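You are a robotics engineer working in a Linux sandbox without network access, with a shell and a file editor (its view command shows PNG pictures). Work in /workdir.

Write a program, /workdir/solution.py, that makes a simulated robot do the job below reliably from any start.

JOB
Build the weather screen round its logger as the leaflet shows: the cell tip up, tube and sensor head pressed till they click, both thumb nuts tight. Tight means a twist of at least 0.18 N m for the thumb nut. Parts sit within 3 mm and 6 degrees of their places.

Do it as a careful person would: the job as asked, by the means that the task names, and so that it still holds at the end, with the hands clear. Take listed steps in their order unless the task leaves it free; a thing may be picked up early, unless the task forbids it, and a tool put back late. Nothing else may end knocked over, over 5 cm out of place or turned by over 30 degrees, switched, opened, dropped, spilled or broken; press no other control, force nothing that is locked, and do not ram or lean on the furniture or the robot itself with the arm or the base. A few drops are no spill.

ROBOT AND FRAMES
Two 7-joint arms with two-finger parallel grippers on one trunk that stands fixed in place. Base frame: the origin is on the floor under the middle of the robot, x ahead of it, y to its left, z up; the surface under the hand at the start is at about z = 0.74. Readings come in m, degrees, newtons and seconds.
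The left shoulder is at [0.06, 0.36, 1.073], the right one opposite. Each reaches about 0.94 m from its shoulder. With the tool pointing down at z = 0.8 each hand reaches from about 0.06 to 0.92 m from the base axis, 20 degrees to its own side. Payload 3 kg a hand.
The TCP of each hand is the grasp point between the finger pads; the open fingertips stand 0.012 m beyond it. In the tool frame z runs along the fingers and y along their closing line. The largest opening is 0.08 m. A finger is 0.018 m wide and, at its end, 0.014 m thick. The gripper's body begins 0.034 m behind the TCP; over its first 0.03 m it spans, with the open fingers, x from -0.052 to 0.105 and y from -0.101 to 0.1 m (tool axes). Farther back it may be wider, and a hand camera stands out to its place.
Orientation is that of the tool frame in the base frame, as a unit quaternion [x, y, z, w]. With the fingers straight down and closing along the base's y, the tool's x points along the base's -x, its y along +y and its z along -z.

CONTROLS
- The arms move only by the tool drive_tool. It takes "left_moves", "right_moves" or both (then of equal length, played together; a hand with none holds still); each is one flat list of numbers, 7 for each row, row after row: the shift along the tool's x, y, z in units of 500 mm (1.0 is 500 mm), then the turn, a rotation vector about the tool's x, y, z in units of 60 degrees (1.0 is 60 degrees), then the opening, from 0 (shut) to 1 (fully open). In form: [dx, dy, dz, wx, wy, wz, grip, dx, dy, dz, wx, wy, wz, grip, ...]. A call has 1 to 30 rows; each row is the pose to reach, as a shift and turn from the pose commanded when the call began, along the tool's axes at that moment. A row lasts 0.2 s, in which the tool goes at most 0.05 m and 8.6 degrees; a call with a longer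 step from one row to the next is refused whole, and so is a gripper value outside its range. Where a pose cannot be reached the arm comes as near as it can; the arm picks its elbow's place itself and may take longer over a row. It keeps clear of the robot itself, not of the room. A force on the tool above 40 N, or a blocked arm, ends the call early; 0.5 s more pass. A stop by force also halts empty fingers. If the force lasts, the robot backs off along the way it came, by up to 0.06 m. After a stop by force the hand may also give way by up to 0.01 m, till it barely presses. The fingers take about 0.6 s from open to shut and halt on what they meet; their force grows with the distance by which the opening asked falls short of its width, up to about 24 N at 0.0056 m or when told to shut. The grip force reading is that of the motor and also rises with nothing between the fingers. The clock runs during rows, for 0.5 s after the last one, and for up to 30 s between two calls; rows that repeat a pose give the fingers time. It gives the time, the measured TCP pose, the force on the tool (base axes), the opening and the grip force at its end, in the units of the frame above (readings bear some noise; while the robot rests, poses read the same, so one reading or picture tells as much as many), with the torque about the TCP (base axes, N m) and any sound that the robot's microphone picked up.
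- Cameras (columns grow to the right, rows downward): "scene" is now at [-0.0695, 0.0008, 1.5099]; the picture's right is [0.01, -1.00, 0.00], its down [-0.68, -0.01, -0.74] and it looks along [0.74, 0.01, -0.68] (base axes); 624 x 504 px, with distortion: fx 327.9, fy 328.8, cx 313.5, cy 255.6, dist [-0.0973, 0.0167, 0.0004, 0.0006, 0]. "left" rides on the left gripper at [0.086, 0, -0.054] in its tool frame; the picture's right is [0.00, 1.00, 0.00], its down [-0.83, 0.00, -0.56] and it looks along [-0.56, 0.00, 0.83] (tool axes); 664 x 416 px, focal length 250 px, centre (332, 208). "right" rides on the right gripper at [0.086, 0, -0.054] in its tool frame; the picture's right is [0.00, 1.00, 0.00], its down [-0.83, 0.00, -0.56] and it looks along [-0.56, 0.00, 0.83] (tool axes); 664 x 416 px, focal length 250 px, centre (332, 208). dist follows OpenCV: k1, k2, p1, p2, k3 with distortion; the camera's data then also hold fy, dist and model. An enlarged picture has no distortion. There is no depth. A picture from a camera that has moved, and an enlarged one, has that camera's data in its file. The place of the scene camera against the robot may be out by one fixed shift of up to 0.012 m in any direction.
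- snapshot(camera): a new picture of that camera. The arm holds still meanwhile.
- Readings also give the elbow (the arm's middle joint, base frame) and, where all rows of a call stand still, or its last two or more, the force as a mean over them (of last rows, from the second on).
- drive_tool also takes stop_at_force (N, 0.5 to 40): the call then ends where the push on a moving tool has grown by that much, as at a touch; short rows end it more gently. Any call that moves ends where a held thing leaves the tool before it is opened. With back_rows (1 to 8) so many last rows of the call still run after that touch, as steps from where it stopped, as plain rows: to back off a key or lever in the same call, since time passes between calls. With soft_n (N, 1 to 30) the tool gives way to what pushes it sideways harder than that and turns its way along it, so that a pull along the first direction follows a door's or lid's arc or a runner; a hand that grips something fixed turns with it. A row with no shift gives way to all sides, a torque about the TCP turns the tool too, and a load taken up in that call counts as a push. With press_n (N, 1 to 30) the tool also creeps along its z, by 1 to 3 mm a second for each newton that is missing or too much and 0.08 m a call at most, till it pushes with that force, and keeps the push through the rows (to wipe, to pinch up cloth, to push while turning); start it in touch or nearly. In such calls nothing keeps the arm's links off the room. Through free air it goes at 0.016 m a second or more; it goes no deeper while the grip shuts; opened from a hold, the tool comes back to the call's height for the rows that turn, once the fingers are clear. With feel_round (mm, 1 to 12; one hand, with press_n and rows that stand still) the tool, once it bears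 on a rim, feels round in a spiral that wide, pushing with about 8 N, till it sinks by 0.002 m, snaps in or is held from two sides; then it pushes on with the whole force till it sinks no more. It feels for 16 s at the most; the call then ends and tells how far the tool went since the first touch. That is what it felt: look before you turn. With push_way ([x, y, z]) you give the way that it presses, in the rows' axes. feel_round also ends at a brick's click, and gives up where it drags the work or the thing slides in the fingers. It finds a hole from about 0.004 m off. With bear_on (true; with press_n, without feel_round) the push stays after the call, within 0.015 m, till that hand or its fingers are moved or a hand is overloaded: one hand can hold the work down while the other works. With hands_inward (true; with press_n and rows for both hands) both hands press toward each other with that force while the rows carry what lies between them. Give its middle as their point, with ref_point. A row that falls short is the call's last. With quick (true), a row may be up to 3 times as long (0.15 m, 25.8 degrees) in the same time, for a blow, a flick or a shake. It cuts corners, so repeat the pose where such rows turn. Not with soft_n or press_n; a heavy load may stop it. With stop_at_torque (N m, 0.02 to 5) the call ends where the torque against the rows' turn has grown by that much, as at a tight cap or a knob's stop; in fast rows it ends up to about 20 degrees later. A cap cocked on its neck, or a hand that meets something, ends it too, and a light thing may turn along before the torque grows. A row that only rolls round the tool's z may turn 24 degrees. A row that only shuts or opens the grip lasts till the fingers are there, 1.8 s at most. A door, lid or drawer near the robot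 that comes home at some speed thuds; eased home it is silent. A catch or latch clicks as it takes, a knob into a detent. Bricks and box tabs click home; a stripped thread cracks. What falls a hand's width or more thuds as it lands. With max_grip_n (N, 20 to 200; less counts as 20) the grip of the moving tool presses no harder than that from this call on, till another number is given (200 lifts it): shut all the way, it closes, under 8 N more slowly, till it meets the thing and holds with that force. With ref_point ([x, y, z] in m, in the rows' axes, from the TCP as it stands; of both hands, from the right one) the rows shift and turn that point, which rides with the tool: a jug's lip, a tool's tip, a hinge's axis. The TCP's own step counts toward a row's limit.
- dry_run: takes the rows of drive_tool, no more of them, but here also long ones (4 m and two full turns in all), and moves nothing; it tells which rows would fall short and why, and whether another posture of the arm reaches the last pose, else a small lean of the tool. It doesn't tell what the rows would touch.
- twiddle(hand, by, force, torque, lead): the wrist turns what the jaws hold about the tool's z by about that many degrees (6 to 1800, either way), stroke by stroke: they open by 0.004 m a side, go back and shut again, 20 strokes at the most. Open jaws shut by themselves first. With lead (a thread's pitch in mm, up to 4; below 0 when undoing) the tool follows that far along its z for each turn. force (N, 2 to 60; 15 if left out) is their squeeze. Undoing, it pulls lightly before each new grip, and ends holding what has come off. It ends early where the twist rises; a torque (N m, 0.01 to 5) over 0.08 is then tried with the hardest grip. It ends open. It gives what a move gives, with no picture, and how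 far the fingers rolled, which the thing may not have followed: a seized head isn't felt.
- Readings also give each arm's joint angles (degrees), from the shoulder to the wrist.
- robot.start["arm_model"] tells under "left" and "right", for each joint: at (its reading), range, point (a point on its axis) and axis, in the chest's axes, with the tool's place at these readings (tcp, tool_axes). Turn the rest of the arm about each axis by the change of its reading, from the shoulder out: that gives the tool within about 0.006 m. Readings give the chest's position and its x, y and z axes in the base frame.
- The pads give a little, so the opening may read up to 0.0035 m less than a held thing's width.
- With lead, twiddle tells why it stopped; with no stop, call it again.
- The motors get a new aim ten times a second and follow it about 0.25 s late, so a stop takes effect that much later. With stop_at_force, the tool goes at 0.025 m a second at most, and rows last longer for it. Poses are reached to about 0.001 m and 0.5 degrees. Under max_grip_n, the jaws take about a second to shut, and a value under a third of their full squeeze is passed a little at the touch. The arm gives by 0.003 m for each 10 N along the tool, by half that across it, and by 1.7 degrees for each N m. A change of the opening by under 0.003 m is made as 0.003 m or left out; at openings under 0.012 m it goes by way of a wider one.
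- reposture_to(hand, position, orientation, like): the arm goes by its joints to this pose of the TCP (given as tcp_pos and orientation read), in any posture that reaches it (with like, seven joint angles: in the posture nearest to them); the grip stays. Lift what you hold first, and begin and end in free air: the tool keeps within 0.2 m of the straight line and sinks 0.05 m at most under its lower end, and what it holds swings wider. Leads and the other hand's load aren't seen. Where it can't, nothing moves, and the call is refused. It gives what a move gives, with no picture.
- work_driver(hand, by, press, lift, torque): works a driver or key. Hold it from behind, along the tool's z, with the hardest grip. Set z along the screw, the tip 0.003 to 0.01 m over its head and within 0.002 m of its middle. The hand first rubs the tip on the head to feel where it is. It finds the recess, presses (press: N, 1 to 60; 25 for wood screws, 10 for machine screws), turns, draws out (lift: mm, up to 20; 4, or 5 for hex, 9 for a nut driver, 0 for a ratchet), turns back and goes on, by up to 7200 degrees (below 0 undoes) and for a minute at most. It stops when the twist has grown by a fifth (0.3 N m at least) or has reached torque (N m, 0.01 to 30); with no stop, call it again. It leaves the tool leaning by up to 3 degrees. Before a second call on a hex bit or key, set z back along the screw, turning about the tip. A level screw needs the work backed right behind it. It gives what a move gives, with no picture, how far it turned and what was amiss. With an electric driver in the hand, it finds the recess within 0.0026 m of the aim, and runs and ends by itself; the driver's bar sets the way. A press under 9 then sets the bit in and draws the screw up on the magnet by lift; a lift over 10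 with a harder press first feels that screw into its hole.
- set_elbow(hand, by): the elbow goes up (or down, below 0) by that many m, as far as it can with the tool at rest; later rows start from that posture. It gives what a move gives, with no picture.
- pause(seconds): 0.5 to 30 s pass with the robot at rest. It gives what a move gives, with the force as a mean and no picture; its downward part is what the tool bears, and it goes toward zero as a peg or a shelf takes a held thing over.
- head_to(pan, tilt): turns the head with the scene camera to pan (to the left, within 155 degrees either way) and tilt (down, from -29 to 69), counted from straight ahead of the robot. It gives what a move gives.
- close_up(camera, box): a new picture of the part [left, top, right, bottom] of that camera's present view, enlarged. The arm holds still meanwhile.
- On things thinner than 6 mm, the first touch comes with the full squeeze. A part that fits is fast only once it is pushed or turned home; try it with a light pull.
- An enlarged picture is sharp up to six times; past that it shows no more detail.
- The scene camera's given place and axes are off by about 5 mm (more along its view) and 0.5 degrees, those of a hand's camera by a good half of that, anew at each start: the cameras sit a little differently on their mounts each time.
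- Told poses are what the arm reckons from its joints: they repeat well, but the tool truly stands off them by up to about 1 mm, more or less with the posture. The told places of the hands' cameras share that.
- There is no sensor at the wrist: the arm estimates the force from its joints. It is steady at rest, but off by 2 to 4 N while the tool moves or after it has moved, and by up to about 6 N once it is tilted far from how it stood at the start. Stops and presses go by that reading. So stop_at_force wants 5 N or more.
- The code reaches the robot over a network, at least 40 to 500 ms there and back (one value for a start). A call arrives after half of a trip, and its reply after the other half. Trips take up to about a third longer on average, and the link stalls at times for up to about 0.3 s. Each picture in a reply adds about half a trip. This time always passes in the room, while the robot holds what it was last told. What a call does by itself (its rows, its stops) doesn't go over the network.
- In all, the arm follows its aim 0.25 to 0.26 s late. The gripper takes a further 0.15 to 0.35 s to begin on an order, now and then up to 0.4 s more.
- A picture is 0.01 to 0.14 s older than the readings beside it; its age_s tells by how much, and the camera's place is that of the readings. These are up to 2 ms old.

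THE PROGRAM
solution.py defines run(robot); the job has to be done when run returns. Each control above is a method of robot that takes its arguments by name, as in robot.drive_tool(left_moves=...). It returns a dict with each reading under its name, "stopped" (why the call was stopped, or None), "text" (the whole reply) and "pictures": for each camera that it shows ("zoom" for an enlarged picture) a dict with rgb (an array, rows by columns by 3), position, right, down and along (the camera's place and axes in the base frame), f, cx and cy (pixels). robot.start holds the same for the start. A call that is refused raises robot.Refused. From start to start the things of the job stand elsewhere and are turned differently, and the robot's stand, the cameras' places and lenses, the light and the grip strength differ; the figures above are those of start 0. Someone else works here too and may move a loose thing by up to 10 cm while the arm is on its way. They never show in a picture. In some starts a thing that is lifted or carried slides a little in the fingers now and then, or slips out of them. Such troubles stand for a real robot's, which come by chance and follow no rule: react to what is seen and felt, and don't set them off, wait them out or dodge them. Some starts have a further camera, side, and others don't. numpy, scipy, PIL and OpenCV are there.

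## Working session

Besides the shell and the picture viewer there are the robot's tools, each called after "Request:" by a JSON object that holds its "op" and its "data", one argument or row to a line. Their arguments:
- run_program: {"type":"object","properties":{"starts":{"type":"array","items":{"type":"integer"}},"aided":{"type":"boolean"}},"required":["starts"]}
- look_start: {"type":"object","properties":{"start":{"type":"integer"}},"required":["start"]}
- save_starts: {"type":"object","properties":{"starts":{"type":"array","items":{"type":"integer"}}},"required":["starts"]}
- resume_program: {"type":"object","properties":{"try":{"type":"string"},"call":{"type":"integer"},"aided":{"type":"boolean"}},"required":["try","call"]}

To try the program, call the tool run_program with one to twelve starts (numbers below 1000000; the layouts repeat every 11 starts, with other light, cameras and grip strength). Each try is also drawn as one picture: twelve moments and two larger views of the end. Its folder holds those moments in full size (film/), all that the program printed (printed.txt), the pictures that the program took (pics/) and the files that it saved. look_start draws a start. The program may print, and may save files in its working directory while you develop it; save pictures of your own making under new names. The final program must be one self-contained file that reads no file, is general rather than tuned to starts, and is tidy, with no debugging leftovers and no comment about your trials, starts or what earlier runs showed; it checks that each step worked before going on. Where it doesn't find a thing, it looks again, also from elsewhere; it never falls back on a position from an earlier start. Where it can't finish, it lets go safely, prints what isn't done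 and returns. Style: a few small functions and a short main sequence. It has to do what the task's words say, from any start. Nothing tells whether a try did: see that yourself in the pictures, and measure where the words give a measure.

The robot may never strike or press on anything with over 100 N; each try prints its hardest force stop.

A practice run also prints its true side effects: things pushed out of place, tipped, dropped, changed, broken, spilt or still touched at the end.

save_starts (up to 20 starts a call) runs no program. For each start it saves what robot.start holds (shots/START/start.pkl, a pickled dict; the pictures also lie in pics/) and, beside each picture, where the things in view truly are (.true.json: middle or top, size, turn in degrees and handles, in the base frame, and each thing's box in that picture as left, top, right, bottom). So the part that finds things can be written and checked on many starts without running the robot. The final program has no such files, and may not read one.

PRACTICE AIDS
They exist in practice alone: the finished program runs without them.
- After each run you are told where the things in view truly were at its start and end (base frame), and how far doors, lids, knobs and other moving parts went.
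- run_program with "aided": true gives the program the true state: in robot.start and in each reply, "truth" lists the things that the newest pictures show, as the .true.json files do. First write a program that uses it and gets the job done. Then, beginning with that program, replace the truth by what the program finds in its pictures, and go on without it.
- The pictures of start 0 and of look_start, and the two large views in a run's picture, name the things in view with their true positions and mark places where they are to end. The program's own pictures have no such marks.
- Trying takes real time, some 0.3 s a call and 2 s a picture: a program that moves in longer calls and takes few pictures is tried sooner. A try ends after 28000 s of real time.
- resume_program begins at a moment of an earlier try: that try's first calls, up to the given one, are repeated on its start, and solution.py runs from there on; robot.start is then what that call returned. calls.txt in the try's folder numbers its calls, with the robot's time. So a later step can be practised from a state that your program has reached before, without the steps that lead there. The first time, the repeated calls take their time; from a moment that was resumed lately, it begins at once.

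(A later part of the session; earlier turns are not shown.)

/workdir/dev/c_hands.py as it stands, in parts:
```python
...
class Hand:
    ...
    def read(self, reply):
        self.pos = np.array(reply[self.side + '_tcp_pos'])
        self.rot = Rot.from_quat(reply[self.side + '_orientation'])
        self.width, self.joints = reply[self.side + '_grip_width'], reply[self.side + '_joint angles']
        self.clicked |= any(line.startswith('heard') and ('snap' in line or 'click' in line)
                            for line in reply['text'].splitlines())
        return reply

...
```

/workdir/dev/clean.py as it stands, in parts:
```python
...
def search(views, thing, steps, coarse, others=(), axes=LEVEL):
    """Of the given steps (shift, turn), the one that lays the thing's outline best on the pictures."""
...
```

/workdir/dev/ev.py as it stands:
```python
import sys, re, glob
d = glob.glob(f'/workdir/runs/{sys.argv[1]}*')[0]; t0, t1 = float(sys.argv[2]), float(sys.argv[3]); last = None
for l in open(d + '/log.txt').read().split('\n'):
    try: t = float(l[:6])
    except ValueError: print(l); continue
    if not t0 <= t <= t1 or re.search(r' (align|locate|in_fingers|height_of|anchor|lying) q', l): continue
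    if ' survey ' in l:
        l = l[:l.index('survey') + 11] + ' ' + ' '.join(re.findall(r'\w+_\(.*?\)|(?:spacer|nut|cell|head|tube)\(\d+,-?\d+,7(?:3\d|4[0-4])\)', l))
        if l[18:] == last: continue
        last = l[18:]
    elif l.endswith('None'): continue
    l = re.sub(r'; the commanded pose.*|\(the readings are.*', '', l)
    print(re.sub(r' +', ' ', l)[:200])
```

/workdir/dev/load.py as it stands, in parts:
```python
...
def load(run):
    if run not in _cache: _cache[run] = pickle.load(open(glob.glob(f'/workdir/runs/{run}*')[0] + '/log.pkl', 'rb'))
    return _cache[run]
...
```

Request:
{"op": "run_program", "data": {
  "starts": [68,69,70,71,72,73,74,75,76,77,78]
}}

```text
start 68: the program ran to its end; ended at 1155 s after 503 calls; force stops 0; side effects: none; picture: runs/039_start68/film.png
truly, at the start (base frame, m): screen base middle [0.745, -0.024, 0.808], turned -98.0 degrees; louvre ring middle [0.665, 0.161, 0.752], turned -89.0 degrees; louvre ring middle [0.677, 0.346, 0.752], turned -97.0 degrees; louvre ring middle [0.896, 0.171, 0.752], turned -69.0 degrees; louvre ring middle [0.854, 0.384, 0.752], turned -101.0 degrees; screen roof middle [0.85, -0.205, 0.759], turned -106.0 degrees; spacer middle [0.603, -0.189, 0.757], turned -89.0 degrees; spacer middle [0.604, -0.239, 0.757], turned -89.0 degrees; spacer middle [0.605, -0.289, 0.757], turned -89.0 degrees; spacer middle [0.606, -0.339, 0.757], turned -89.0 degrees; spacer middle [0.607, -0.389, 0.757], turned -89.0 degrees; spacer middle [0.653, -0.188, 0.757], turned -89.0 degrees; spacer middle [0.654, -0.238, 0.757], turned -89.0 degrees; spacer middle [0.655, -0.288, 0.757], turned -89.0 degrees; spacer middle [0.656, -0.338, 0.757], turned -89.0 degrees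; spacer middle [0.657, -0.388, 0.757], turned -89.0 degrees
truly, at the end (base frame, m): screen base middle [0.745, -0.024, 0.808], turned -98.0 degrees; louvre ring middle [0.746, -0.023, 0.787], turned -98.0 degrees; louvre ring middle [0.745, -0.024, 0.824], turned -98.0 degrees; louvre ring middle [0.746, -0.023, 0.805], turned -98.0 degrees; louvre ring middle [0.745, -0.023, 0.842], turned -98.0 degrees; screen roof middle [0.745, -0.023, 0.868], turned -99.0 degrees; spacer middle [0.739, -0.066, 0.779], turned -89.0 degrees; spacer middle [0.739, -0.066, 0.797], turned -89.0 degrees; spacer middle [0.739, -0.067, 0.816], turned -90.0 degrees; spacer middle [0.739, -0.066, 0.834], turned -87.0 degrees; spacer middle [0.751, 0.019, 0.779], turned -89.0 degrees; spacer middle [0.751, 0.019, 0.797], turned -89.0 degrees; spacer middle [0.751, 0.019, 0.816], turned -91.0 degrees; spacer middle [0.751, 0.019, 0.834], turned -97.0 degrees; spacer middle [0.751, 0.019, 0.853], turned -41.0 degrees; logger cell middle [0.745, -0.024, 0.863], turned -83.0 degrees
The weather screen is built.
cpu 39 []

start 69: the program ran to its end; ended at 1145 s after 542 calls; force stops 0; side effects: none; picture: runs/039_start69/film.png
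truly, at the start (base frame, m): screen base middle [0.77, -0.018, 0.808], turned -96.0 degrees; louvre ring middle [0.649, 0.16, 0.752], turned -82.0 degrees; louvre ring middle [0.669, 0.332, 0.752], turned -102.0 degrees; louvre ring middle [0.839, 0.166, 0.752], turned -78.0 degrees; louvre ring middle [0.856, 0.367, 0.752], turned -94.0 degrees; screen roof middle [0.848, -0.204, 0.759], turned -90.0 degrees; spacer middle [0.643, -0.163, 0.757], turned -100.0 degrees; spacer middle [0.634, -0.212, 0.757], turned -100.0 degrees; spacer middle [0.625, -0.262, 0.757], turned -100.0 degrees; spacer middle [0.616, -0.311, 0.757], turned -100.0 degrees; spacer middle [0.607, -0.36, 0.757], turned -100.0 degrees; spacer middle [0.693, -0.172, 0.757], turned -100.0 degrees; spacer middle [0.684, -0.221, 0.757], turned -100.0 degrees; spacer middle [0.675, -0.271, 0.757], turned -100.0 degrees; spacer middle [0.666, -0.32, 0.757], turned -100.0 degrees; spacer middle [0.657, -0.369, 0.757], turned -100.0 degrees
truly, at the end (base frame, m): screen base middle [0.769, -0.017, 0.808], turned -96.0 degrees; louvre ring middle [0.769, -0.016, 0.805], turned -96.0 degrees; louvre ring middle [0.769, -0.017, 0.824], turned -97.0 degrees; louvre ring middle [0.769, -0.017, 0.787], turned -97.0 degrees; louvre ring middle [0.769, -0.017, 0.842], turned -97.0 degrees; screen roof middle [0.769, -0.016, 0.868], turned -97.0 degrees; spacer middle [0.765, -0.059, 0.779], turned -99.0 degrees; spacer middle [0.764, -0.06, 0.797], turned -99.0 degrees; spacer middle [0.764, -0.06, 0.816], turned -92.0 degrees; spacer middle [0.764, -0.06, 0.834], turned -92.0 degrees; spacer middle [0.774, 0.026, 0.779], turned -99.0 degrees; spacer middle [0.774, 0.026, 0.797], turned -100.0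 degrees; spacer middle [0.774, 0.026, 0.816], turned -87.0 degrees; spacer middle [0.774, 0.026, 0.834], turned -100.0 degrees; logger cell middle [0.769, -0.017, 0.863], turned -134.0 degrees; logger tube middle [0.769, -0.017, 0.818], turned -125.0 degrees
The weather screen is built.
cpu 58 ['SETBACK the right hand did not get where it was sent call 372']

start 70: the program ran to its end; ended at 1127 s after 542 calls; force stops 0; side effects: none; picture: runs/039_start70/film.png
truly, at the start (base frame, m): screen base middle [0.744, -0.013, 0.808], turned -79.0 degrees; louvre ring middle [0.648, 0.179, 0.752], turned -88.0 degrees; louvre ring middle [0.669, 0.364, 0.752], turned -122.0 degrees; louvre ring middle [0.835, 0.158, 0.752], turned -89.0 degrees; louvre ring middle [0.878, 0.33, 0.752], turned -103.0 degrees; screen roof middle [0.846, -0.205, 0.759], turned -105.0 degrees; spacer middle [0.625, -0.188, 0.757], turned -85.0 degrees; spacer middle [0.629, -0.238, 0.757], turned -85.0 degrees; spacer middle [0.634, -0.288, 0.757], turned -85.0 degrees; spacer middle [0.638, -0.338, 0.757], turned -85.0 degrees; spacer middle [0.643, -0.387, 0.757], turned -85.0 degrees; spacer middle [0.675, -0.184, 0.757], turned -85.0 degrees; spacer middle [0.679, -0.234, 0.757], turned -85.0 degrees; spacer middle [0.684, -0.283, 0.757], turned -85.0 degrees; spacer middle [0.688, -0.333, 0.757], turned -85.0 degrees; spacer middle [0.693, -0.383, 0.757], turned -85.0 degrees
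truly, at the end (base frame, m): screen base middle [0.743, -0.012, 0.808], turned -79.0 degrees; louvre ring middle [0.743, -0.012, 0.805], turned -78.0 degrees; louvre ring middle [0.743, -0.012, 0.842], turned -79.0 degrees; louvre ring middle [0.743, -0.013, 0.787], turned -78.0 degrees; louvre ring middle [0.744, -0.012, 0.824], turned -79.0 degrees; screen roof middle [0.743, -0.012, 0.868], turned -79.0 degrees; spacer middle [0.752, -0.055, 0.779], turned -90.0 degrees; spacer middle [0.751, -0.055, 0.797], turned -87.0 degrees; spacer middle [0.751, -0.055, 0.816], turned -86.0 degrees; spacer middle [0.752, -0.055, 0.834], turned -89.0 degrees; spacer middle [0.752, -0.055, 0.853], turned -136.0 degrees; spacer middle [0.735, 0.03, 0.779], turned -83.0 degrees; spacer middle [0.735, 0.03, 0.797], turned -86.0 degrees; spacer middle [0.735, 0.03, 0.816], turned -87.0 degrees; spacer middle [0.736, 0.03, 0.834], turned -86.0 degrees; spacer middle [0.736, 0.029, 0.853], turned -119.0 degrees
The weather screen is built.
cpu 45 []

start 71: the program ran to its end; ended at 1474 s after 619 calls; force stops 0; side effects: none; picture: runs/039_start71/film.png
truly, at the start (base frame, m): screen base middle [0.746, -0.009, 0.808], turned -89.0 degrees; louvre ring middle [0.658, 0.167, 0.752], turned -76.0 degrees; louvre ring middle [0.673, 0.339, 0.752], turned -93.0 degrees; louvre ring middle [0.84, 0.164, 0.752], turned -75.0 degrees; louvre ring middle [0.869, 0.375, 0.752], turned -79.0 degrees; screen roof middle [0.791, -0.255, 0.759], turned -90.0 degrees; spacer middle [0.617, -0.209, 0.757], turned -91.0 degrees; spacer middle [0.616, -0.259, 0.757], turned -91.0 degrees; spacer middle [0.615, -0.309, 0.757], turned -91.0 degrees; spacer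 middle [0.614, -0.359, 0.757], turned -91.0 degrees; spacer middle [0.613, -0.409, 0.757], turned -91.0 degrees; spacer middle [0.667, -0.21, 0.757], turned -91.0 degrees; spacer middle [0.666, -0.26, 0.757], turned -91.0 degrees; spacer middle [0.665, -0.31, 0.757], turned -91.0 degrees; spacer middle [0.664, -0.36, 0.757], turned -91.0 degrees; spacer middle [0.663, -0.41, 0.757], turned -91.0 degrees
truly, at the end (base frame, m): screen base middle [0.751, -0.012, 0.808], turned -92.0 degrees; louvre ring middle [0.751, -0.012, 0.787], turned -93.0 degrees; louvre ring middle [0.751, -0.012, 0.824], turned -92.0 degrees; louvre ring middle [0.751, -0.012, 0.805], turned -91.0 degrees; louvre ring middle [0.751, -0.012, 0.842], turned -92.0 degrees; screen roof middle [0.751, -0.012, 0.868], turned -92.0 degrees; spacer middle [0.749, -0.055, 0.779], turned -93.0 degrees; spacer middle [0.749, -0.055, 0.797], turned -93.0 degrees; spacer middle [0.752, 0.03, 0.779], turned -93.0 degrees; spacer middle [0.752, 0.031, 0.797], turned -93.0 degrees; spacer middle [0.752, 0.031, 0.816], turned -93.0 degrees; logger cell middle [0.751, -0.012, 0.863], turned -98.0 degrees; logger tube middle [0.751, -0.012, 0.818], turned -90.0 degrees; sensor head middle [0.751, -0.012, 0.869], turned -89.0 degrees; thumb nut middle [0.752, 0.03, 0.882], turned -130.0 degrees; thumb nut middle [0.749, -0.055, 0.882], turned -129.0 degrees
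The weather screen is built.
cpu 65 ['SETBACK the spacer did not go on call 457']

start 72: the program ran to its end; ended at 1225 s after 536 calls; force stops 0; side effects: none; picture: runs/039_start72/film.png
truly, at the start (base frame, m): screen base middle [0.788, -0.019, 0.808], turned -79.0 degrees; louvre ring middle [0.667, 0.161, 0.752], turned -80.0 degrees; louvre ring middle [0.666, 0.337, 0.752], turned -98.0 degrees; louvre ring middle [0.845, 0.17, 0.752], turned -70.0 degrees; louvre ring middle [0.826, 0.366, 0.752], turned -83.0 degrees; screen roof middle [0.809, -0.203, 0.759], turned -77.0 degrees; spacer middle [0.607, -0.129, 0.757], turned -88.0 degrees; spacer middle [0.609, -0.179, 0.757], turned -88.0 degrees; spacer middle [0.611, -0.229, 0.757], turned -88.0 degrees; spacer middle [0.613, -0.279, 0.757], turned -88.0 degrees; spacer middle [0.615, -0.329, 0.757], turned -88.0 degrees; spacer middle [0.657, -0.127, 0.757], turned -88.0 degrees; spacer middle [0.659, -0.177, 0.757], turned -88.0 degrees; spacer middle [0.661, -0.227, 0.757], turned -88.0 degrees; spacer middle [0.663, -0.277, 0.757], turned -88.0 degrees; spacer middle [0.665, -0.327, 0.757], turned -88.0 degrees
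truly, at the end (base frame, m): screen base middle [0.788, -0.018, 0.808], turned -78.0 degrees; louvre ring middle [0.788, -0.018, 0.805], turned -78.0 degrees; louvre ring middle [0.788, -0.018, 0.824], turned -78.0 degrees; louvre ring middle [0.789, -0.019, 0.787], turned -78.0 degrees; louvre ring middle [0.788, -0.018, 0.842], turned -78.0 degrees; screen roof middle [0.788, -0.018, 0.868], turned -79.0 degrees; spacer middle [0.779, 0.023, 0.797], turned -88.0 degrees; spacer middle [0.797, -0.06, 0.797], turned -88.0 degrees; spacer middle [0.796, -0.06, 0.816], turned -88.0 degrees; spacer middle [0.779, 0.024, 0.779], turned -89.0 degrees; spacer middle [0.797, -0.06, 0.779], turned -91.0 degrees; spacer middle [0.779, 0.023, 0.816], turned -88.0 degrees; spacer middle [0.779, 0.023, 0.834], turned -72.0 degrees; logger cell middle [0.788, -0.019, 0.863], turned -78.0 degrees; logger tube middle [0.788, -0.018, 0.818], turned -70.0 degrees; sensor head middle [0.788, -0.018, 0.869], turned -78.0 degrees
The weather screen is built.
cpu 46 []

start 73: the program ran to its end; ended at 1221 s after 517 calls; force stops 0; side effects: none; picture: runs/039_start73/film.png
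truly, at the start (base frame, m): screen base middle [0.746, -0.01, 0.808], turned -84.0 degrees; louvre ring middle [0.675, 0.17, 0.752], turned -82.0 degrees; louvre ring middle [0.688, 0.368, 0.752], turned -90.0 degrees; louvre ring middle [0.845, 0.17, 0.752], turned -70.0 degrees; louvre ring middle [0.851, 0.389, 0.752], turned -76.0 degrees; screen roof middle [0.859, -0.219, 0.759], turned -81.0 degrees; spacer middle [0.656, -0.15, 0.757], turned -97.0 degrees; spacer middle [0.651, -0.199, 0.757], turned -97.0 degrees; spacer middle [0.645, -0.249, 0.757], turned -97.0 degrees; spacer middle [0.639, -0.299, 0.757], turned -97.0 degrees; spacer middle [0.633, -0.348, 0.757], turned -97.0 degrees; spacer middle [0.706, -0.155, 0.757], turned -97.0 degrees; spacer middle [0.7, -0.205, 0.757], turned -97.0 degrees; spacer middle [0.695, -0.255, 0.757], turned -97.0 degrees; spacer middle [0.689, -0.304, 0.757], turned -97.0 degrees; spacer middle [0.683, -0.354, 0.757], turned -97.0 degrees
truly, at the end (base frame, m): screen base middle [0.745, -0.009, 0.808], turned -84.0 degrees; louvre ring middle [0.745, -0.009, 0.787], turned -84.0 degrees; louvre ring middle [0.746, -0.01, 0.824], turned -84.0 degrees; louvre ring middle [0.746, -0.009, 0.805], turned -84.0 degrees; louvre ring middle [0.746, -0.009, 0.842], turned -84.0 degrees; screen roof middle [0.745, -0.009, 0.868], turned -83.0 degrees; spacer middle [0.75, -0.052, 0.779], turned -87.0 degrees; spacer middle [0.75, -0.052, 0.797], turned -89.0 degrees; spacer middle [0.75, -0.052, 0.816], turned -89.0 degrees; spacer middle [0.75, -0.052, 0.834], turned -92.0 degrees; spacer middle [0.75, -0.052, 0.853], turned -128.0 degrees; spacer middle [0.74, 0.033, 0.779], turned -134.0 degrees; spacer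 middle [0.741, 0.034, 0.797], turned -94.0 degrees; spacer middle [0.741, 0.033, 0.816], turned -94.0 degrees; spacer middle [0.74, 0.033, 0.834], turned -91.0 degrees; spacer middle [0.74, 0.033, 0.853], turned -135.0 degrees
The weather screen is built.
cpu 40 []

start 74: the program ran to its end; ended at 1196 s after 514 calls; force stops 0; side effects: none; picture: runs/039_start74/film.png
truly, at the start (base frame, m): screen base middle [0.743, -0.029, 0.808], turned -89.0 degrees; louvre ring middle [0.645, 0.143, 0.752], turned -78.0 degrees; louvre ring middle [0.689, 0.347, 0.752], turned -91.0 degrees; louvre ring middle [0.839, 0.16, 0.752], turned -90.0 degrees; louvre ring middle [0.912, 0.32, 0.752], turned -80.0 degrees; screen roof middle [0.818, -0.226, 0.759], turned -60.0 degrees; spacer middle [0.627, -0.169, 0.757], turned -91.0 degrees; spacer middle [0.626, -0.219, 0.757], turned -91.0 degrees; spacer middle [0.626, -0.269, 0.757], turned -91.0 degrees; spacer middle [0.626, -0.319, 0.757], turned -91.0 degrees; spacer middle [0.625, -0.369, 0.757], turned -91.0 degrees; spacer middle [0.677, -0.17, 0.757], turned -91.0 degrees; spacer middle [0.676, -0.22, 0.757], turned -91.0 degrees; spacer middle [0.676, -0.27, 0.757], turned -91.0 degrees; spacer middle [0.676, -0.32, 0.757], turned -91.0 degrees; spacer middle [0.675, -0.37, 0.757], turned -91.0 degrees
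truly, at the end (base frame, m): screen base middle [0.743, -0.029, 0.808], turned -89.0 degrees; louvre ring middle [0.743, -0.028, 0.787], turned -89.0 degrees; louvre ring middle [0.743, -0.029, 0.824], turned -89.0 degrees; louvre ring middle [0.743, -0.028, 0.805], turned -89.0 degrees; louvre ring middle [0.742, -0.028, 0.842], turned -89.0 degrees; screen roof middle [0.743, -0.028, 0.868], turned -90.0 degrees; spacer middle [0.744, -0.071, 0.779], turned -78.0 degrees; spacer middle [0.743, -0.071, 0.797], turned -91.0 degrees; spacer middle [0.742, 0.014, 0.779], turned -90.0 degrees; spacer middle [0.742, 0.014, 0.797], turned -90.0 degrees; spacer middle [0.742, 0.014, 0.816], turned -91.0 degrees; thumb nut middle [0.742, 0.014, 0.882], turned -151.0 degrees; thumb nut middle [0.743, -0.072, 0.882], turned -160.0 degrees; spacer board middle [0.651, -0.269, 0.747], turned -91.0 degrees; logger board middle [0.829, -0.409, 0.753], turned -104.0 degrees
The weather screen is built.
cpu 40 []

start 75: the program ran to its end; ended at 1075 s after 516 calls; force stops 0; side effects: none; picture: runs/039_start75/film.png
truly, at the start (base frame, m): screen base middle [0.754, -0.026, 0.808], turned -102.0 degrees; louvre ring middle [0.671, 0.172, 0.752], turned -92.0 degrees; louvre ring middle [0.656, 0.35, 0.752], turned -105.0 degrees; louvre ring middle [0.839, 0.171, 0.752], turned -69.0 degrees; louvre ring middle [0.85, 0.378, 0.752], turned -101.0 degrees; screen roof middle [0.913, -0.172, 0.759], turned -89.0 degrees; spacer middle [0.646, -0.201, 0.757], turned -100.0 degrees; spacer middle [0.638, -0.25, 0.757], turned -100.0 degrees; spacer middle [0.629, -0.299, 0.757], turned -100.0 degrees; spacer middle [0.621, -0.349, 0.757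], turned -100.0 degrees; spacer middle [0.613, -0.398, 0.757], turned -100.0 degrees; spacer middle [0.695, -0.209, 0.757], turned -100.0 degrees; spacer middle [0.687, -0.258, 0.757], turned -100.0 degrees; spacer middle [0.679, -0.308, 0.757], turned -100.0 degrees; spacer middle [0.67, -0.357, 0.757], turned -100.0 degrees; spacer middle [0.662, -0.406, 0.757], turned -100.0 degrees
truly, at the end (base frame, m): screen base middle [0.753, -0.026, 0.808], turned -102.0 degrees; louvre ring middle [0.754, -0.026, 0.787], turned -102.0 degrees; louvre ring middle [0.753, -0.026, 0.824], turned -101.0 degrees; louvre ring middle [0.754, -0.026, 0.805], turned -101.0 degrees; louvre ring middle [0.753, -0.026, 0.842], turned -102.0 degrees; screen roof middle [0.754, -0.025, 0.868], turned -102.0 degrees; spacer middle [0.745, -0.068, 0.779], turned -92.0 degrees; spacer middle [0.745, -0.068, 0.797], turned -90.0 degrees; spacer middle [0.744, -0.068, 0.816], turned -92.0 degrees; spacer middle [0.745, -0.068, 0.834], turned -91.0 degrees; spacer middle [0.745, -0.067, 0.853], turned -59.0 degrees; spacer middle [0.762, 0.017, 0.779], turned -92.0 degrees; spacer middle [0.762, 0.016, 0.797], turned -91.0 degrees; spacer middle [0.762, 0.016, 0.816], turned -91.0 degrees; spacer middle [0.762, 0.016, 0.834], turned -80.0 degrees; spacer middle [0.762, 0.016, 0.853], turned -51.0 degrees
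The weather screen is built.
cpu 39 []

start 76: the program ran to its end; ended at 1146 s after 557 calls; force stops 0; side effects: none; picture: runs/039_start76/film.png
truly, at the start (base frame, m): screen base middle [0.742, -0.019, 0.808], turned -92.0 degrees; louvre ring middle [0.647, 0.152, 0.752], turned -85.0 degrees; louvre ring middle [0.668, 0.37, 0.752], turned -120.0 degrees; louvre ring middle [0.828, 0.157, 0.752], turned -74.0 degrees; louvre ring middle [0.855, 0.377, 0.752], turned -91.0 degrees; screen roof middle [0.881, -0.247, 0.759], turned -100.0 degrees; spacer middle [0.658, -0.185, 0.757], turned -98.0 degrees; spacer middle [0.651, -0.235, 0.757], turned -98.0 degrees; spacer middle [0.644, -0.284, 0.757], turned -98.0 degrees; spacer middle [0.637, -0.334, 0.757], turned -98.0 degrees; spacer middle [0.63, -0.383, 0.757], turned -98.0 degrees; spacer middle [0.707, -0.192, 0.757], turned -98.0 degrees; spacer middle [0.7, -0.242, 0.757], turned -98.0 degrees; spacer middle [0.693, -0.291, 0.757], turned -98.0 degrees; spacer middle [0.686, -0.341, 0.757], turned -98.0 degrees; spacer middle [0.679, -0.39, 0.757], turned -98.0 degrees
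truly, at the end (base frame, m): screen base middle [0.742, -0.018, 0.808], turned -91.0 degrees; louvre ring middle [0.743, -0.018, 0.787], turned -91.0 degrees; louvre ring middle [0.742, -0.018, 0.824], turned -92.0 degrees; louvre ring middle [0.742, -0.019, 0.805], turned -91.0 degrees; louvre ring middle [0.742, -0.018, 0.842], turned -92.0 degrees; screen roof middle [0.743, -0.017, 0.868], turned -92.0 degrees; spacer middle [0.741, -0.061, 0.779], turned -92.0 degrees; spacer middle [0.741, -0.061, 0.797], turned -92.0 degrees; spacer middle [0.741, -0.061, 0.816], turned -86.0 degrees; spacer middle [0.741, -0.061, 0.834], turned -87.0 degrees; spacer middle [0.741, -0.061, 0.853], turned -51.0 degrees; spacer middle [0.743, 0.025, 0.779], turned -90.0 degrees; spacer middle [0.743, 0.025, 0.797], turned -90.0 degrees; spacer middle [0.744, 0.025, 0.816], turned -86.0 degrees; spacer middle [0.743, 0.025, 0.834], turned -90.0 degrees; spacer middle [0.743, 0.024, 0.853], turned -137.0 degrees
The weather screen is built.
cpu 49 ['SETBACK the nut slipped out of the fingers call 471']

start 77: the program ran to its end; ended at 1076 s after 513 calls; force stops 0; side effects: none; picture: runs/039_start77/film.png
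truly, at the start (base frame, m): screen base middle [0.764, -0.023, 0.808], turned -74.0 degrees; louvre ring middle [0.648, 0.175, 0.752], turned -85.0 degrees; louvre ring middle [0.671, 0.38, 0.752], turned -109.0 degrees; louvre ring middle [0.82, 0.162, 0.752], turned -72.0 degrees; louvre ring middle [0.86, 0.353, 0.752], turned -105.0 degrees; screen roof middle [0.806, -0.226, 0.759], turned -79.0 degrees; spacer middle [0.603, -0.176, 0.757], turned -87.0 degrees; spacer middle [0.606, -0.226, 0.757], turned -87.0 degrees; spacer middle [0.609, -0.276, 0.757], turned -87.0 degrees; spacer middle [0.612, -0.326, 0.757], turned -87.0 degrees; spacer middle [0.615, -0.376, 0.757], turned -87.0 degrees; spacer middle [0.653, -0.173, 0.757], turned -87.0 degrees; spacer middle [0.656, -0.223, 0.757], turned -87.0 degrees; spacer middle [0.659, -0.273, 0.757], turned -87.0 degrees; spacer middle [0.662, -0.323, 0.757], turned -87.0 degrees; spacer middle [0.665, -0.373, 0.757], turned -87.0 degrees
truly, at the end (base frame, m): screen base middle [0.763, -0.023, 0.808], turned -74.0 degrees; louvre ring middle [0.764, -0.023, 0.805], turned -74.0 degrees; louvre ring middle [0.764, -0.023, 0.842], turned -74.0 degrees; louvre ring middle [0.763, -0.023, 0.787], turned -75.0 degrees; louvre ring middle [0.763, -0.023, 0.824], turned -74.0 degrees; screen roof middle [0.764, -0.022, 0.868], turned -74.0 degrees; spacer middle [0.775, -0.064, 0.779], turned -87.0 degrees; spacer middle [0.775, -0.064, 0.797], turned -86.0 degrees; spacer middle [0.775, -0.065, 0.816], turned -85.0 degrees; spacer middle [0.775, -0.064, 0.834], turned -88.0 degrees; spacer middle [0.775, -0.064, 0.853], turned -130.0 degrees; spacer middle [0.751, 0.019, 0.779], turned -88.0 degrees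; spacer middle [0.752, 0.018, 0.797], turned -88.0 degrees; spacer middle [0.751, 0.019, 0.816], turned -89.0 degrees; spacer middle [0.752, 0.018, 0.834], turned -95.0 degrees; spacer middle [0.752, 0.018, 0.853], turned -119.0 degrees
The weather screen is built.
cpu 38 []

start 78: the program ran to its end; ended at 1158 s after 486 calls; force stops 0; side effects: none; picture: runs/039_start78/film.png
truly, at the start (base frame, m): screen base middle [0.779, -0.007, 0.808], turned -94.0 degrees; louvre ring middle [0.675, 0.17, 0.752], turned -82.0 degrees; louvre ring middle [0.659, 0.363, 0.752], turned -94.0 degrees; louvre ring middle [0.866, 0.173, 0.752], turned -73.0 degrees; louvre ring middle [0.826, 0.351, 0.752], turned -78.0 degrees; screen roof middle [0.807, -0.199, 0.759], turned -79.0 degrees; spacer middle [0.633, -0.134, 0.757], turned -94.0 degrees; spacer middle [0.63, -0.184, 0.757], turned -94.0 degrees; spacer middle [0.626, -0.234, 0.757], turned -94.0 degrees; spacer middle [0.622, -0.284, 0.757], turned -94.0 degrees; spacer middle [0.618, -0.334, 0.757], turned -94.0 degrees; spacer middle [0.683, -0.138, 0.757], turned -94.0 degrees; spacer middle [0.679, -0.188, 0.757], turned -94.0 degrees; spacer middle [0.676, -0.238, 0.757], turned -94.0 degrees; spacer middle [0.672, -0.288, 0.757], turned -94.0 degrees; spacer middle [0.668, -0.337, 0.757], turned -94.0 degrees
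truly, at the end (base frame, m): screen base middle [0.779, -0.007, 0.808], turned -94.0 degrees; louvre ring middle [0.779, -0.008, 0.805], turned -94.0 degrees; louvre ring middle [0.779, -0.008, 0.842], turned -95.0 degrees; louvre ring middle [0.779, -0.007, 0.787], turned -94.0 degrees; louvre ring middle [0.779, -0.007, 0.824], turned -94.0 degrees; screen roof middle [0.779, -0.006, 0.868], turned -95.0 degrees; spacer middle [0.775, -0.05, 0.779], turned -92.0 degrees; spacer middle [0.775, -0.05, 0.797], turned -94.0 degrees; spacer middle [0.775, -0.05, 0.816], turned -94.0 degrees; spacer middle [0.775, -0.05, 0.834], turned -94.0 degrees; spacer middle [0.782, 0.036, 0.779], turned -94.0 degrees; spacer middle [0.782, 0.036, 0.797], turned -94.0 degrees; spacer middle [0.782, 0.036, 0.816], turned -94.0 degrees; spacer middle [0.782, 0.036, 0.834], turned -94.0 degrees; logger cell middle [0.779, -0.007, 0.863], turned -105.0 degrees; thumb nut middle [0.782, 0.036, 0.882], turned -167.0 degrees
The weather screen is built.
cpu 37 []
```

```bash
cd /workdir; grep -n "SETBACK" runs/039_start69/log.txt runs/039_start71/log.txt; t=$(grep SETBACK runs/039_start69/log.txt | cut -c1-6); python dev/ev.py 039_start69 $(python -c "print($t-40, $t+130)") | grep -v ' fit' | cut -c1-200 | head -30; grep -n slowmove runs/039_start69/log.txt | cut -c1-400 | tail -3; echo;  t=$(grep SETBACK runs/039_start71/log.txt | cut -c1-6); python dev/ev.py 039_start71 $(python -c "print($t-150, $t+130)") | cut -c1-170 | head -70
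```

```text
runs/039_start69/log.txt:388: 561.1 SETBACK the right hand did not get where it was sent call 372
runs/039_start71/log.txt:583: 846.0 SETBACK the spacer did not go on call 457
 522.4 sight: shift [-0.6 -0.4 -1. ] in base [ 1. -0.8 147.5] dyaw -83.3 w 25.7
 526.3 lower 8.8 -> 8.1
 528.1 lower 13.5 -> 11.9
 531.3 #349 right [770.2 -18.1 880.5] w 26.1 F [-8.0, -4.7, 29.2] ['heard: snap']
 531.3 press 28 {} [ 1.3 -0.3 -4.6]
 535.7 height 0.4
 535.7 STEP 15 Step(kind='spacer', x=-43, mouth=136.5, leave=112.2, home=104.2) call 353 q3 [-18, 0]
 535.7 plan spacer [ 657.5 -369. 749.2] tilt [0. 0.] yaw 0.0 ('right', '(-0,10)', '(56,10)')
 545.8 lower 17.2 -> 16.4
 554.3 sight: shift [-1.1 -1.7 -0.5] in base [-41.7 -1.8 147.7] dyaw -27.4 w 12.9
 556.1 sight: shift [ 1.5 1.8 -0.2] in base [-45.4 0.6 147.8] dyaw -27.3 w 12.9
 561.1 SETBACK the right hand did not get where it was sent call 372
 563.5 set_down [ 656.9 -369.2 769.2] (-0,10) axis [-16.8 -0.4 98.6]
 574.9 lower 18.0 -> 14.9
 589.8 survey v88 
 616.6 height inf
 616.6 STEP 15 Step(kind='spacer', x=-43, mouth=136.5, leave=112.2, home=104.2) call 397 q3 [-7, 8]
 616.6 plan spacer [ 659. -368.6 748.2] tilt [0. 0.] yaw 0.0 ('right', '(-0,20)', '(48,20)')
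 626.8 lower 16.1 -> 15.9
 635.5 sight: shift [-0.9 -0.6 -0.1] in base [-41.9 -0.5 148.2] dyaw -35.1 w 12.5
 639.4 lower 9.8 -> 10.0
 641.7 lower 19.1 -> 19.5
 644.0 height 0.1
 644.0 STEP 16 Step(kind='spacer', x=43, mouth=136.5, leave=112.2, home=104.2) call 415 q3 [0, 8]
 644.0 plan spacer [ 608.4 -360.1 748.5] tilt [0. 0.] yaw 0.0 ('right', '(-0,15)', '(40,15)')
 655.4 lower 16.9 -> 16.6
 663.6 sight: shift [-0. -0.1 -0.8] in base [ 43.2 1. 148.2] dyaw -43.3 w 12.9
 667.4 lower 8.8 -> 9.2
 669.6 lower 18.9 -> 18.8
 671.9 height -0.0
34:  93.3   slowmove right [774.1  22.7 906.7] ['#58 [-2.7 -1.3 -0.5] [ 0.2 -0.2  0.3]', '#59 [-2.6 -1.2 -0.2] [ 0.1 -0.3  0.3]', '#60 [-2.8 -2.3 -0.4] [ 0.1 -0.2 -0.2]', '#61 [-2.9 -1.9 -0.3] [ 0.1 -0.2 -0.2]']

 698.0 fit307 v[95] standing q=0.88 spacer [ 661.6 -411.2 748.6] tilt [0. 0.] yaw 0.0
 702.3 lower 16.0 -> 15.8
 712.6 sight: shift [0.8 0.9 0.2] in base [-44.5 1.9 149. ] dyaw 41.5 w 12.2
 715.7 sight: shift [0.1 0.2 0.1] in base [-43.7 0.2 148.2] dyaw 41.4 w 12.2
 721.3 lower 9.2 -> 9.3
 723.8 lower 19.2 -> 19.5
 727.0 height 0.0
 727.0 STEP 16 Step(kind='spacer', x=43, mouth=136.5, leave=112.2, home=104.2) call 402 q3 [-33, -16]
 727.0 plan spacer [ 613.3 -411.2 747.7] tilt [0. 0.] yaw 0.0 ('right', '(-0,10)', '(48,10)')
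 739.0 fit330 v[101] standing q=0.88 spacer [ 611.8 -409.9 748.9] tilt [0. 0.] yaw 0.0
 743.3 lower 17.0 -> 17.2
 753.1 sight: shift [0.1 2. 1.5] in base [ 41.6 -0.2 149.9] dyaw -42.4 w 12.2
 757.7 sight: shift [0.2 0.3 0.1] in base [ 42.2 0.5 148.7] dyaw -42.4 w 12.2
 760.8 sight: shift [-0. -0. -0.] in base [ 43.5 0.2 148.7] dyaw -42.4 w 12.2
 766.4 lower 9.1 -> 8.8
 768.4 #426 right [747.3 -51.7 881.6] w 12.2 F [-1.1, -1.1, -0.2] ["stopped in row 6 (right hand): the force on the tool changed by as much as was asked
 768.4 lower 19.6 -> 6.3
 771.5 sight: shift [-0.2 0. 0.2] in base [ 42.2 -0. 148.2] dyaw -42.5 w 12.2
 776.9 lower 8.7 -> 8.9
 778.6 #433 right [747.3 -51.8 881.7] w 12.2 F [-3.6, -0.4, 1.4] ["stopped in row 4 (right hand): the force on the tool changed by as much as was asked
 778.6 lower 19.1 -> 5.4
 790.5 #434 right [748.1 -52.7 877.4] w 12.2 F [-2.2, -1.2, 1.9] ['stopped in row 13 (right hand): it sank and bears again, or is held from two sides
 790.5 press 10 {'feel_round': 3} [ 0.8 -0.9 -4.3]
 793.5 sight: shift [-0.9 0.5 0. ] in base [ 42.4 -0.9 147.6] dyaw -42.6 w 12.2
 796.6 sight: shift [ 0.4 0.3 -0.2] in base [ 42.2 0.6 148.1] dyaw -42.6 w 12.2
 802.0 lower 8.8 -> 8.6
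 803.9 #444 right [749. -52.1 882. ] w 12.2 F [-1.5, -0.2, 2.5] ["stopped in row 5 (right hand): the force on the tool changed by as much as was asked
 803.9 lower 19.5 -> 5.5
 819.1 #445 right [749.3 -52.6 876.5] w 12.2 F [1.3, -0.1, 0.0] ['stopped in row 13 (right hand): it sank and bears again, or is held from two sides
 819.1 press 10 {'feel_round': 3} [ 0.3 -0.5 -5.5]
 822.1 sight: shift [-0.8 0.3 0.6] in base [ 42.8 -1.2 149.1] dyaw -42.7 w 12.2
 825.2 sight: shift [ 0.6 0.7 -0.4] in base [ 42.6 0.8 147.9] dyaw -42.7 w 12.2
 830.8 lower 9.1 -> 9.0
 832.7 #455 right [750.4 -52. 882.8] w 12.2 F [-1.4, -0.8, 0.1] ["stopped in row 5 (right hand): the force on the tool changed by as much as was asked
 832.7 lower 19.4 -> 4.2
 844.6 #456 right [750.4 -55.6 877.6] w 12.2 F [-1.2, -1.6, 0.6] ['stopped in row 13 (right hand): it sank and bears again, or is held from two sides
 844.6 press 10 {'feel_round': 3} [ 0. -3.6 -5.2]
 846.0 SETBACK the spacer did not go on call 457
 848.7 set_down [ 611.8 -409.9 766.7] (0,10) axis [-29. 4.7 95.6]
 860.7 lower 18.0 -> 13.6
 878.3 survey v120 
 908.0 height inf
 908.0 STEP 16 Step(kind='spacer', x=43, mouth=136.5, leave=112.2, home=104.2) call 482 q3 [-20, 0]
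 908.0 plan spacer [ 615. -411.2 747.8] tilt [0. 0.] yaw 0.0 ('right', '(-0,10)', '(40,10)')
 916.0 fit425 v[126] standing q=0.88 spacer [ 613.6 -410.1 748.9] tilt [0. 0.] yaw 0.0
 920.4 lower 16.2 -> 15.6
 930.1 sight: shift [1.5 0.9 1.4] in base [ 42. 2.3 149.7] dyaw -49.4 w 12.2
 935.5 lower 9.0 -> 5.2
 939.9 sight: shift [ 0.2 -0.1 0.2] in base [ 42.9 0.3 148.7] dyaw -49.2 w 12.2
 945.3 lower 9.0 -> 4.9
 949.6 #504 right [749.8 -56.5 864. ] w 12.2 F [-0.5, -1.0, 4.7] ['stopped in row 13 (right hand): it sank and bears again, or is held from two sides
 949.6 press 10 {'feel_round': 3} [ -1. -0.9 -28.4]
 953.1 height -0.0
 953.1 STEP 17 Step(kind='roof', x=0, mouth=124.3, leave=108.2, home=108.2) call 507 q3 [-13, 0]
 953.1 plan roof [ 792.7 -256.9 739.5] tilt [0. 0.] yaw 89.8 ('right', '(24,15)', '(23,15)')
 961.7 fit448 v[132] standing q=0.68 roof [ 790.5 -256.4 739.3] tilt [0. 0.] yaw 89.8
 966.3 lower 19.6 -> 20.2
 976.0 sight: shift [0.5 0.7 1.6] in base [ -0.5 1.5 149.9] dyaw 0.0 w 37.7
```

```bash
cd /workdir && awk '$1>745 && $1<762 || $1>925 && $1<941' runs/039_start71/log.txt | grep in_fingers | cut -c1-130; awk '$1>550 && $1<562' runs/039_start69/log.txt | grep in_fingers | cut -c1-130; cat dev/show.py; sed -n 366,374p runs/039_start69/calls.txt | cut -c1-300
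```

```text
 753.1   fit331 v[102] in_fingers q=0.91 spacer [746.3 -51.4 888.3] tilt [-1.9 -2.4] yaw 48.0
 753.1   fit332 v[102] in_fingers q=0.85 spacer [746.9 -50.7 888.2] tilt [-5.7 -6.7] yaw 48.0
 753.1   fit333 v[102] in_fingers q=0.88 spacer [746.5 -51.2 888.3] tilt [-3.  -3.5] yaw 48.0
 753.1   fit334 v[102] in_fingers q=0.88 spacer [746.9 -50.7 888.3] tilt [-6.1 -7.1] yaw 48.0
 757.7   fit341 v[104] in_fingers q=0.88 spacer [746.7 -52.4 887.4] tilt [1.5 0.8] yaw 48.0
 757.7   fit342 v[104] in_fingers q=0.52 spacer [742.1 -56.8 890.8] tilt [10.2 11.2] yaw 48.1
 757.7   fit343 v[104] in_fingers q=0.83 spacer [747.3 -51.7 887.2] tilt [-2.5 -3.7] yaw 48.0
 757.7   fit344 v[104] in_fingers q=0.79 spacer [745.8 -53.4 887.9] tilt [4.6 5. ] yaw 48.0
 760.8   fit351 v[106] in_fingers q=0.60 spacer [746.9 -52.2 886.9] tilt [-0.6  0.2] yaw 48.0
 760.8   fit352 v[106] in_fingers q=0.58 spacer [741.5 -57.6 891.4] tilt [12.7 14.2] yaw 47.9
 760.8   fit353 v[106] in_fingers q=0.76 spacer [746.6 -53.  887.4] tilt [-0.3  0.1] yaw 48.0
 760.8   fit354 v[106] in_fingers q=0.60 spacer [741.4 -57.8 891.5] tilt [12.6 14.7] yaw 47.9
 930.1   fit426 v[127] in_fingers q=0.91 spacer [752.2 -55.8 888.3] tilt [-2.1 -1.9] yaw 39.4
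 930.1   fit427 v[127] in_fingers q=0.91 spacer [752.2 -55.8 888.3] tilt [-2.2 -2. ] yaw 39.4
 930.1   fit428 v[127] in_fingers q=0.91 spacer [752.2 -55.8 888.3] tilt [-2.2 -2. ] yaw 39.4
 930.1   fit429 v[127] in_fingers q=0.91 spacer [752.2 -55.8 888.3] tilt [-2.2 -2. ] yaw 39.4
 939.9   fit436 v[129] in_fingers q=0.90 spacer [749.8 -56.6 886.9] tilt [-0.2  0.1] yaw 39.6
 939.9   fit437 v[129] in_fingers q=0.86 spacer [750.2 -56.3 887. ] tilt [-4.5 -4.1] yaw 39.6
 939.9   fit438 v[129] in_fingers q=0.91 spacer [749.8 -56.6 886.9] tilt [-0.1 -0. ] yaw 39.6
 939.9   fit439 v[129] in_fingers q=0.86 spacer [750.3 -56.1 886.9] tilt [-4.9 -4.4] yaw 39.6
 554.3   fit239 v[82] in_fingers q=0.91 spacer [773.2  24.4 888.7] tilt [-1.9 -2.7] yaw 55.8
 554.3   fit240 v[82] in_fingers q=0.91 spacer [773.2  24.5 888.7] tilt [-1.9 -2.8] yaw 55.8
 554.3   fit241 v[82] in_fingers q=0.84 spacer [773.3  24.7 888.7] tilt [-2.7 -4. ] yaw 55.8
 554.3   fit242 v[82] in_fingers q=0.84 spacer [773.3  24.6 888.7] tilt [-2.7 -4. ] yaw 55.8
 556.1   fit249 v[84] in_fingers q=0.78 spacer [775.1  26.7 889.2] tilt [-2.3 -3.8] yaw 55.9
 556.1   fit250 v[84] in_fingers q=0.82 spacer [775.1  26.8 889.2] tilt [-2.6 -4.2] yaw 55.8
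 556.1   fit251 v[84] in_fingers q=0.84 spacer [775.1  26.8 889.2] tilt [-2.7 -4.4] yaw 55.9
 556.1   fit252 v[84] in_fingers q=0.84 spacer [775.1  26.8 889.2] tilt [-2.7 -4.3] yaw 55.8
exec(open('/workdir/dev/load.py').read())
# show.py run cols scale fitK.. | vK..
run_, cols, sc = sys.argv[1], int(sys.argv[2]), float(sys.argv[3]); ims = []
for a in sys.argv[4:]:
    if a[0] == 'v': ims.append(label(overlay(view_no(run_, int(a[1:])), []), a)); continue
    views, t, others, f = fit_no(run_, int(a))
    for v in views: ims.append(label(overlay(v, [t] + [o for o in others if o.kind == 'base' and f['why'] != 'standing'], others), f"{a} v{v.no} {f['why']} {t.kind} q={f['q']:.2f}"))
sheet(ims, '/workdir/tmp/a.png', cols, sc)
366 556.1 s drive_tool
367 556.2 s close_up
368 556.3 s close_up
369 558.1 s drive_tool
370 559.3 s drive_tool
371 560.1 s drive_tool
372 561.1 s drive_tool
373 563.5 s drive_tool
374 564.8 s drive_tool
```

```bash
cd /workdir && python dev/show.py 039_start71 3 0.66 334 343 353 429 438 v130
```

```text
(no output)
```

View /workdir/tmp/a.png

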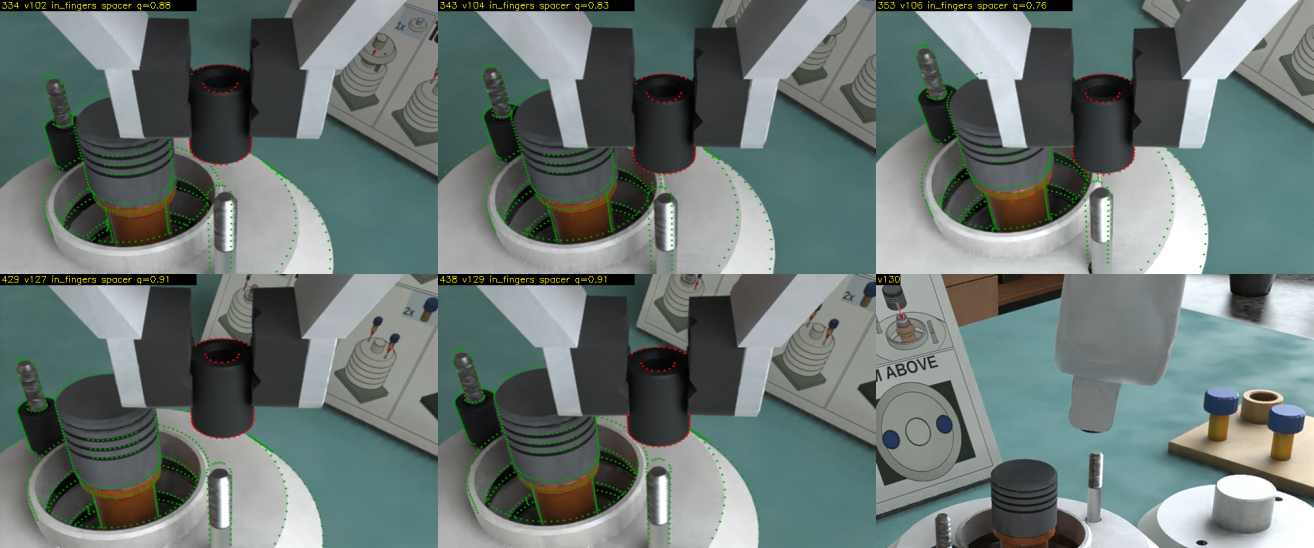

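```bash
cd /workdir && cat > tmp/t3.py <<'E'
exec(open('/workdir/dev/load.py').read())
import re
for d in sorted(glob.glob('/workdir/runs/03[49]_*')):
    out = []; cur = None; fits = []
    for l in open(d + '/log.txt').read().split('\n'):
        if 'STEP' in l: cur = [l.split()[2] + l.split("'")[1][:2], []]; out.append(cur)
        m = re.search(r'in_fingers q=(\S+) .*tilt \[\s*(\S+)\s+(\S+?)\s*\]', l)
        if m: fits.append([float(x) for x in m.groups()])
        if 'sight:' in l:
            q, a, b = max(fits[-2:], key=lambda f: f[0]); cur[1].append('%.0f' % (np.hypot(a, b) * np.sign(a))); fits = []
        m = re.search(r'lower (\S+) -> (\S+)', l)
        if m and cur and float(m[1]) - float(m[2]) > 2.5 and cur[0][-2:] not in ('tu', 'he'): cur[1].append('X')
    print(d[-2:], ' '.join(f"{n}:{','.join(t)}" for n, t in out if any(x == 'X' or abs(float(x)) > 2 for x in t)))
E
python tmp/t3.py
```

```text
56 0sp:-3 12tu:-5,-0 19nu:-1,-0,X,1,0
57 13ce:3
58 6sp:-3 16sp:-3
59 0sp:-3 1sp:-3,0 3sp:-3 4sp:-3 6sp:-3 7sp:-3 9sp:-3 10sp:-3,0 12tu:-3 13ce:3,-1 15sp:-4,0 16sp:-3
60 1sp:-3 6sp:-3 7sp:-3 12tu:3
61 0sp:-3,0 1sp:-3 3sp:-3 4sp:-3 6sp:-3 7sp:-3 9sp:-3 10sp:-3,-0 11ri:-0,X,0 15sp:-3 16sp:-3 18nu:-3,0 19nu:-1,0,X,-0,X
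62 0sp:-3,-0 3sp:-3 7sp:-3 9sp:-3 12tu:-3 19nu:-1,0,X,0,X
63 1sp:-3 3sp:-3,1 4sp:-3 7sp:-3 8ri:0,X,-1 9sp:-3 10sp:-3 12tu:-3,3,-1 15sp:-3 16sp:-3
64 6sp:-3 12tu:-4,0 15sp:-3,X,3,0,X 16sp:-3,0
65 0sp:-3 3sp:-3 9sp:-3 16sp:-3,-0
66 1sp:-3 4sp:-3 6sp:-3 7sp:-3 9sp:-3 10sp:-3 12tu:-4,0 14he:1,3,0 15sp:-3 16sp:-3
67 6sp:-3
68 0sp:-3,-0 1sp:-3,-0 3sp:-3,0 4sp:-3 6sp:-3,-0 7sp:-3 9sp:-3 10sp:-4,1 15sp:-3,1 16sp:-4,-0
69 0sp:-9,5,2 1sp:-3 4sp:-3 7sp:-3 15sp:-5,-5,X 16sp:-3
70 0sp:-3,0 1sp:-3,-0 4sp:-3,0 7sp:-3,0 9sp:-3,0 10sp:-3,0 15sp:-3 16sp:-3,-0 19nu:-1,0,X,0
71 1sp:-3,1 3sp:-3,-1 6sp:-4,-0 7sp:-3,1 8ri:1,X,2,0 9sp:-3 10sp:-4,-0,X,1 16sp:-5,-4,-0,X,-1,X,-3,-1,X,-4,-0,X,X 16sp:-3,X,-0,X
72 0sp:-3 4sp:-4,1 6sp:-3 8ri:-0,X,-4,0 10sp:-3,1 19nu:-1,0,X,0,X
73 0sp:-9,-1,X,-3,-0,X 1sp:-3,1 4sp:-3,-1 7sp:-3 9sp:-3 13ce:4,-0 15sp:-3
74 1sp:-3 3sp:-4,0 6sp:-4,1 9sp:-3,1 10sp:-3 16sp:-3,-5,-1,X,-1,X
75 0sp:-4,-0 1sp:-4,0 3sp:-3,-0,X 4sp:-3,-0 6sp:-4,0 7sp:-3,-1 9sp:-3,-0 10sp:-4,0 15sp:-4,0 16sp:-3
76 0sp:-3 1sp:-3,-0 3sp:-3,0 4sp:-3,-1 6sp:-3,-0 9sp:-3,-0 10sp:-3,-0 13ce:2,X,-1 16sp:-10,-1,X,-1,X,-2
77 0sp:-4,0 1sp:-3,-1 3sp:-4,0 4sp:-3 6sp:-4,0 7sp:-3,-0 10sp:-3,-0 15sp:-3 16sp:-3
78 4sp:-3 7sp:-3 10sp:-3 15sp:-3 16sp:-3
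```

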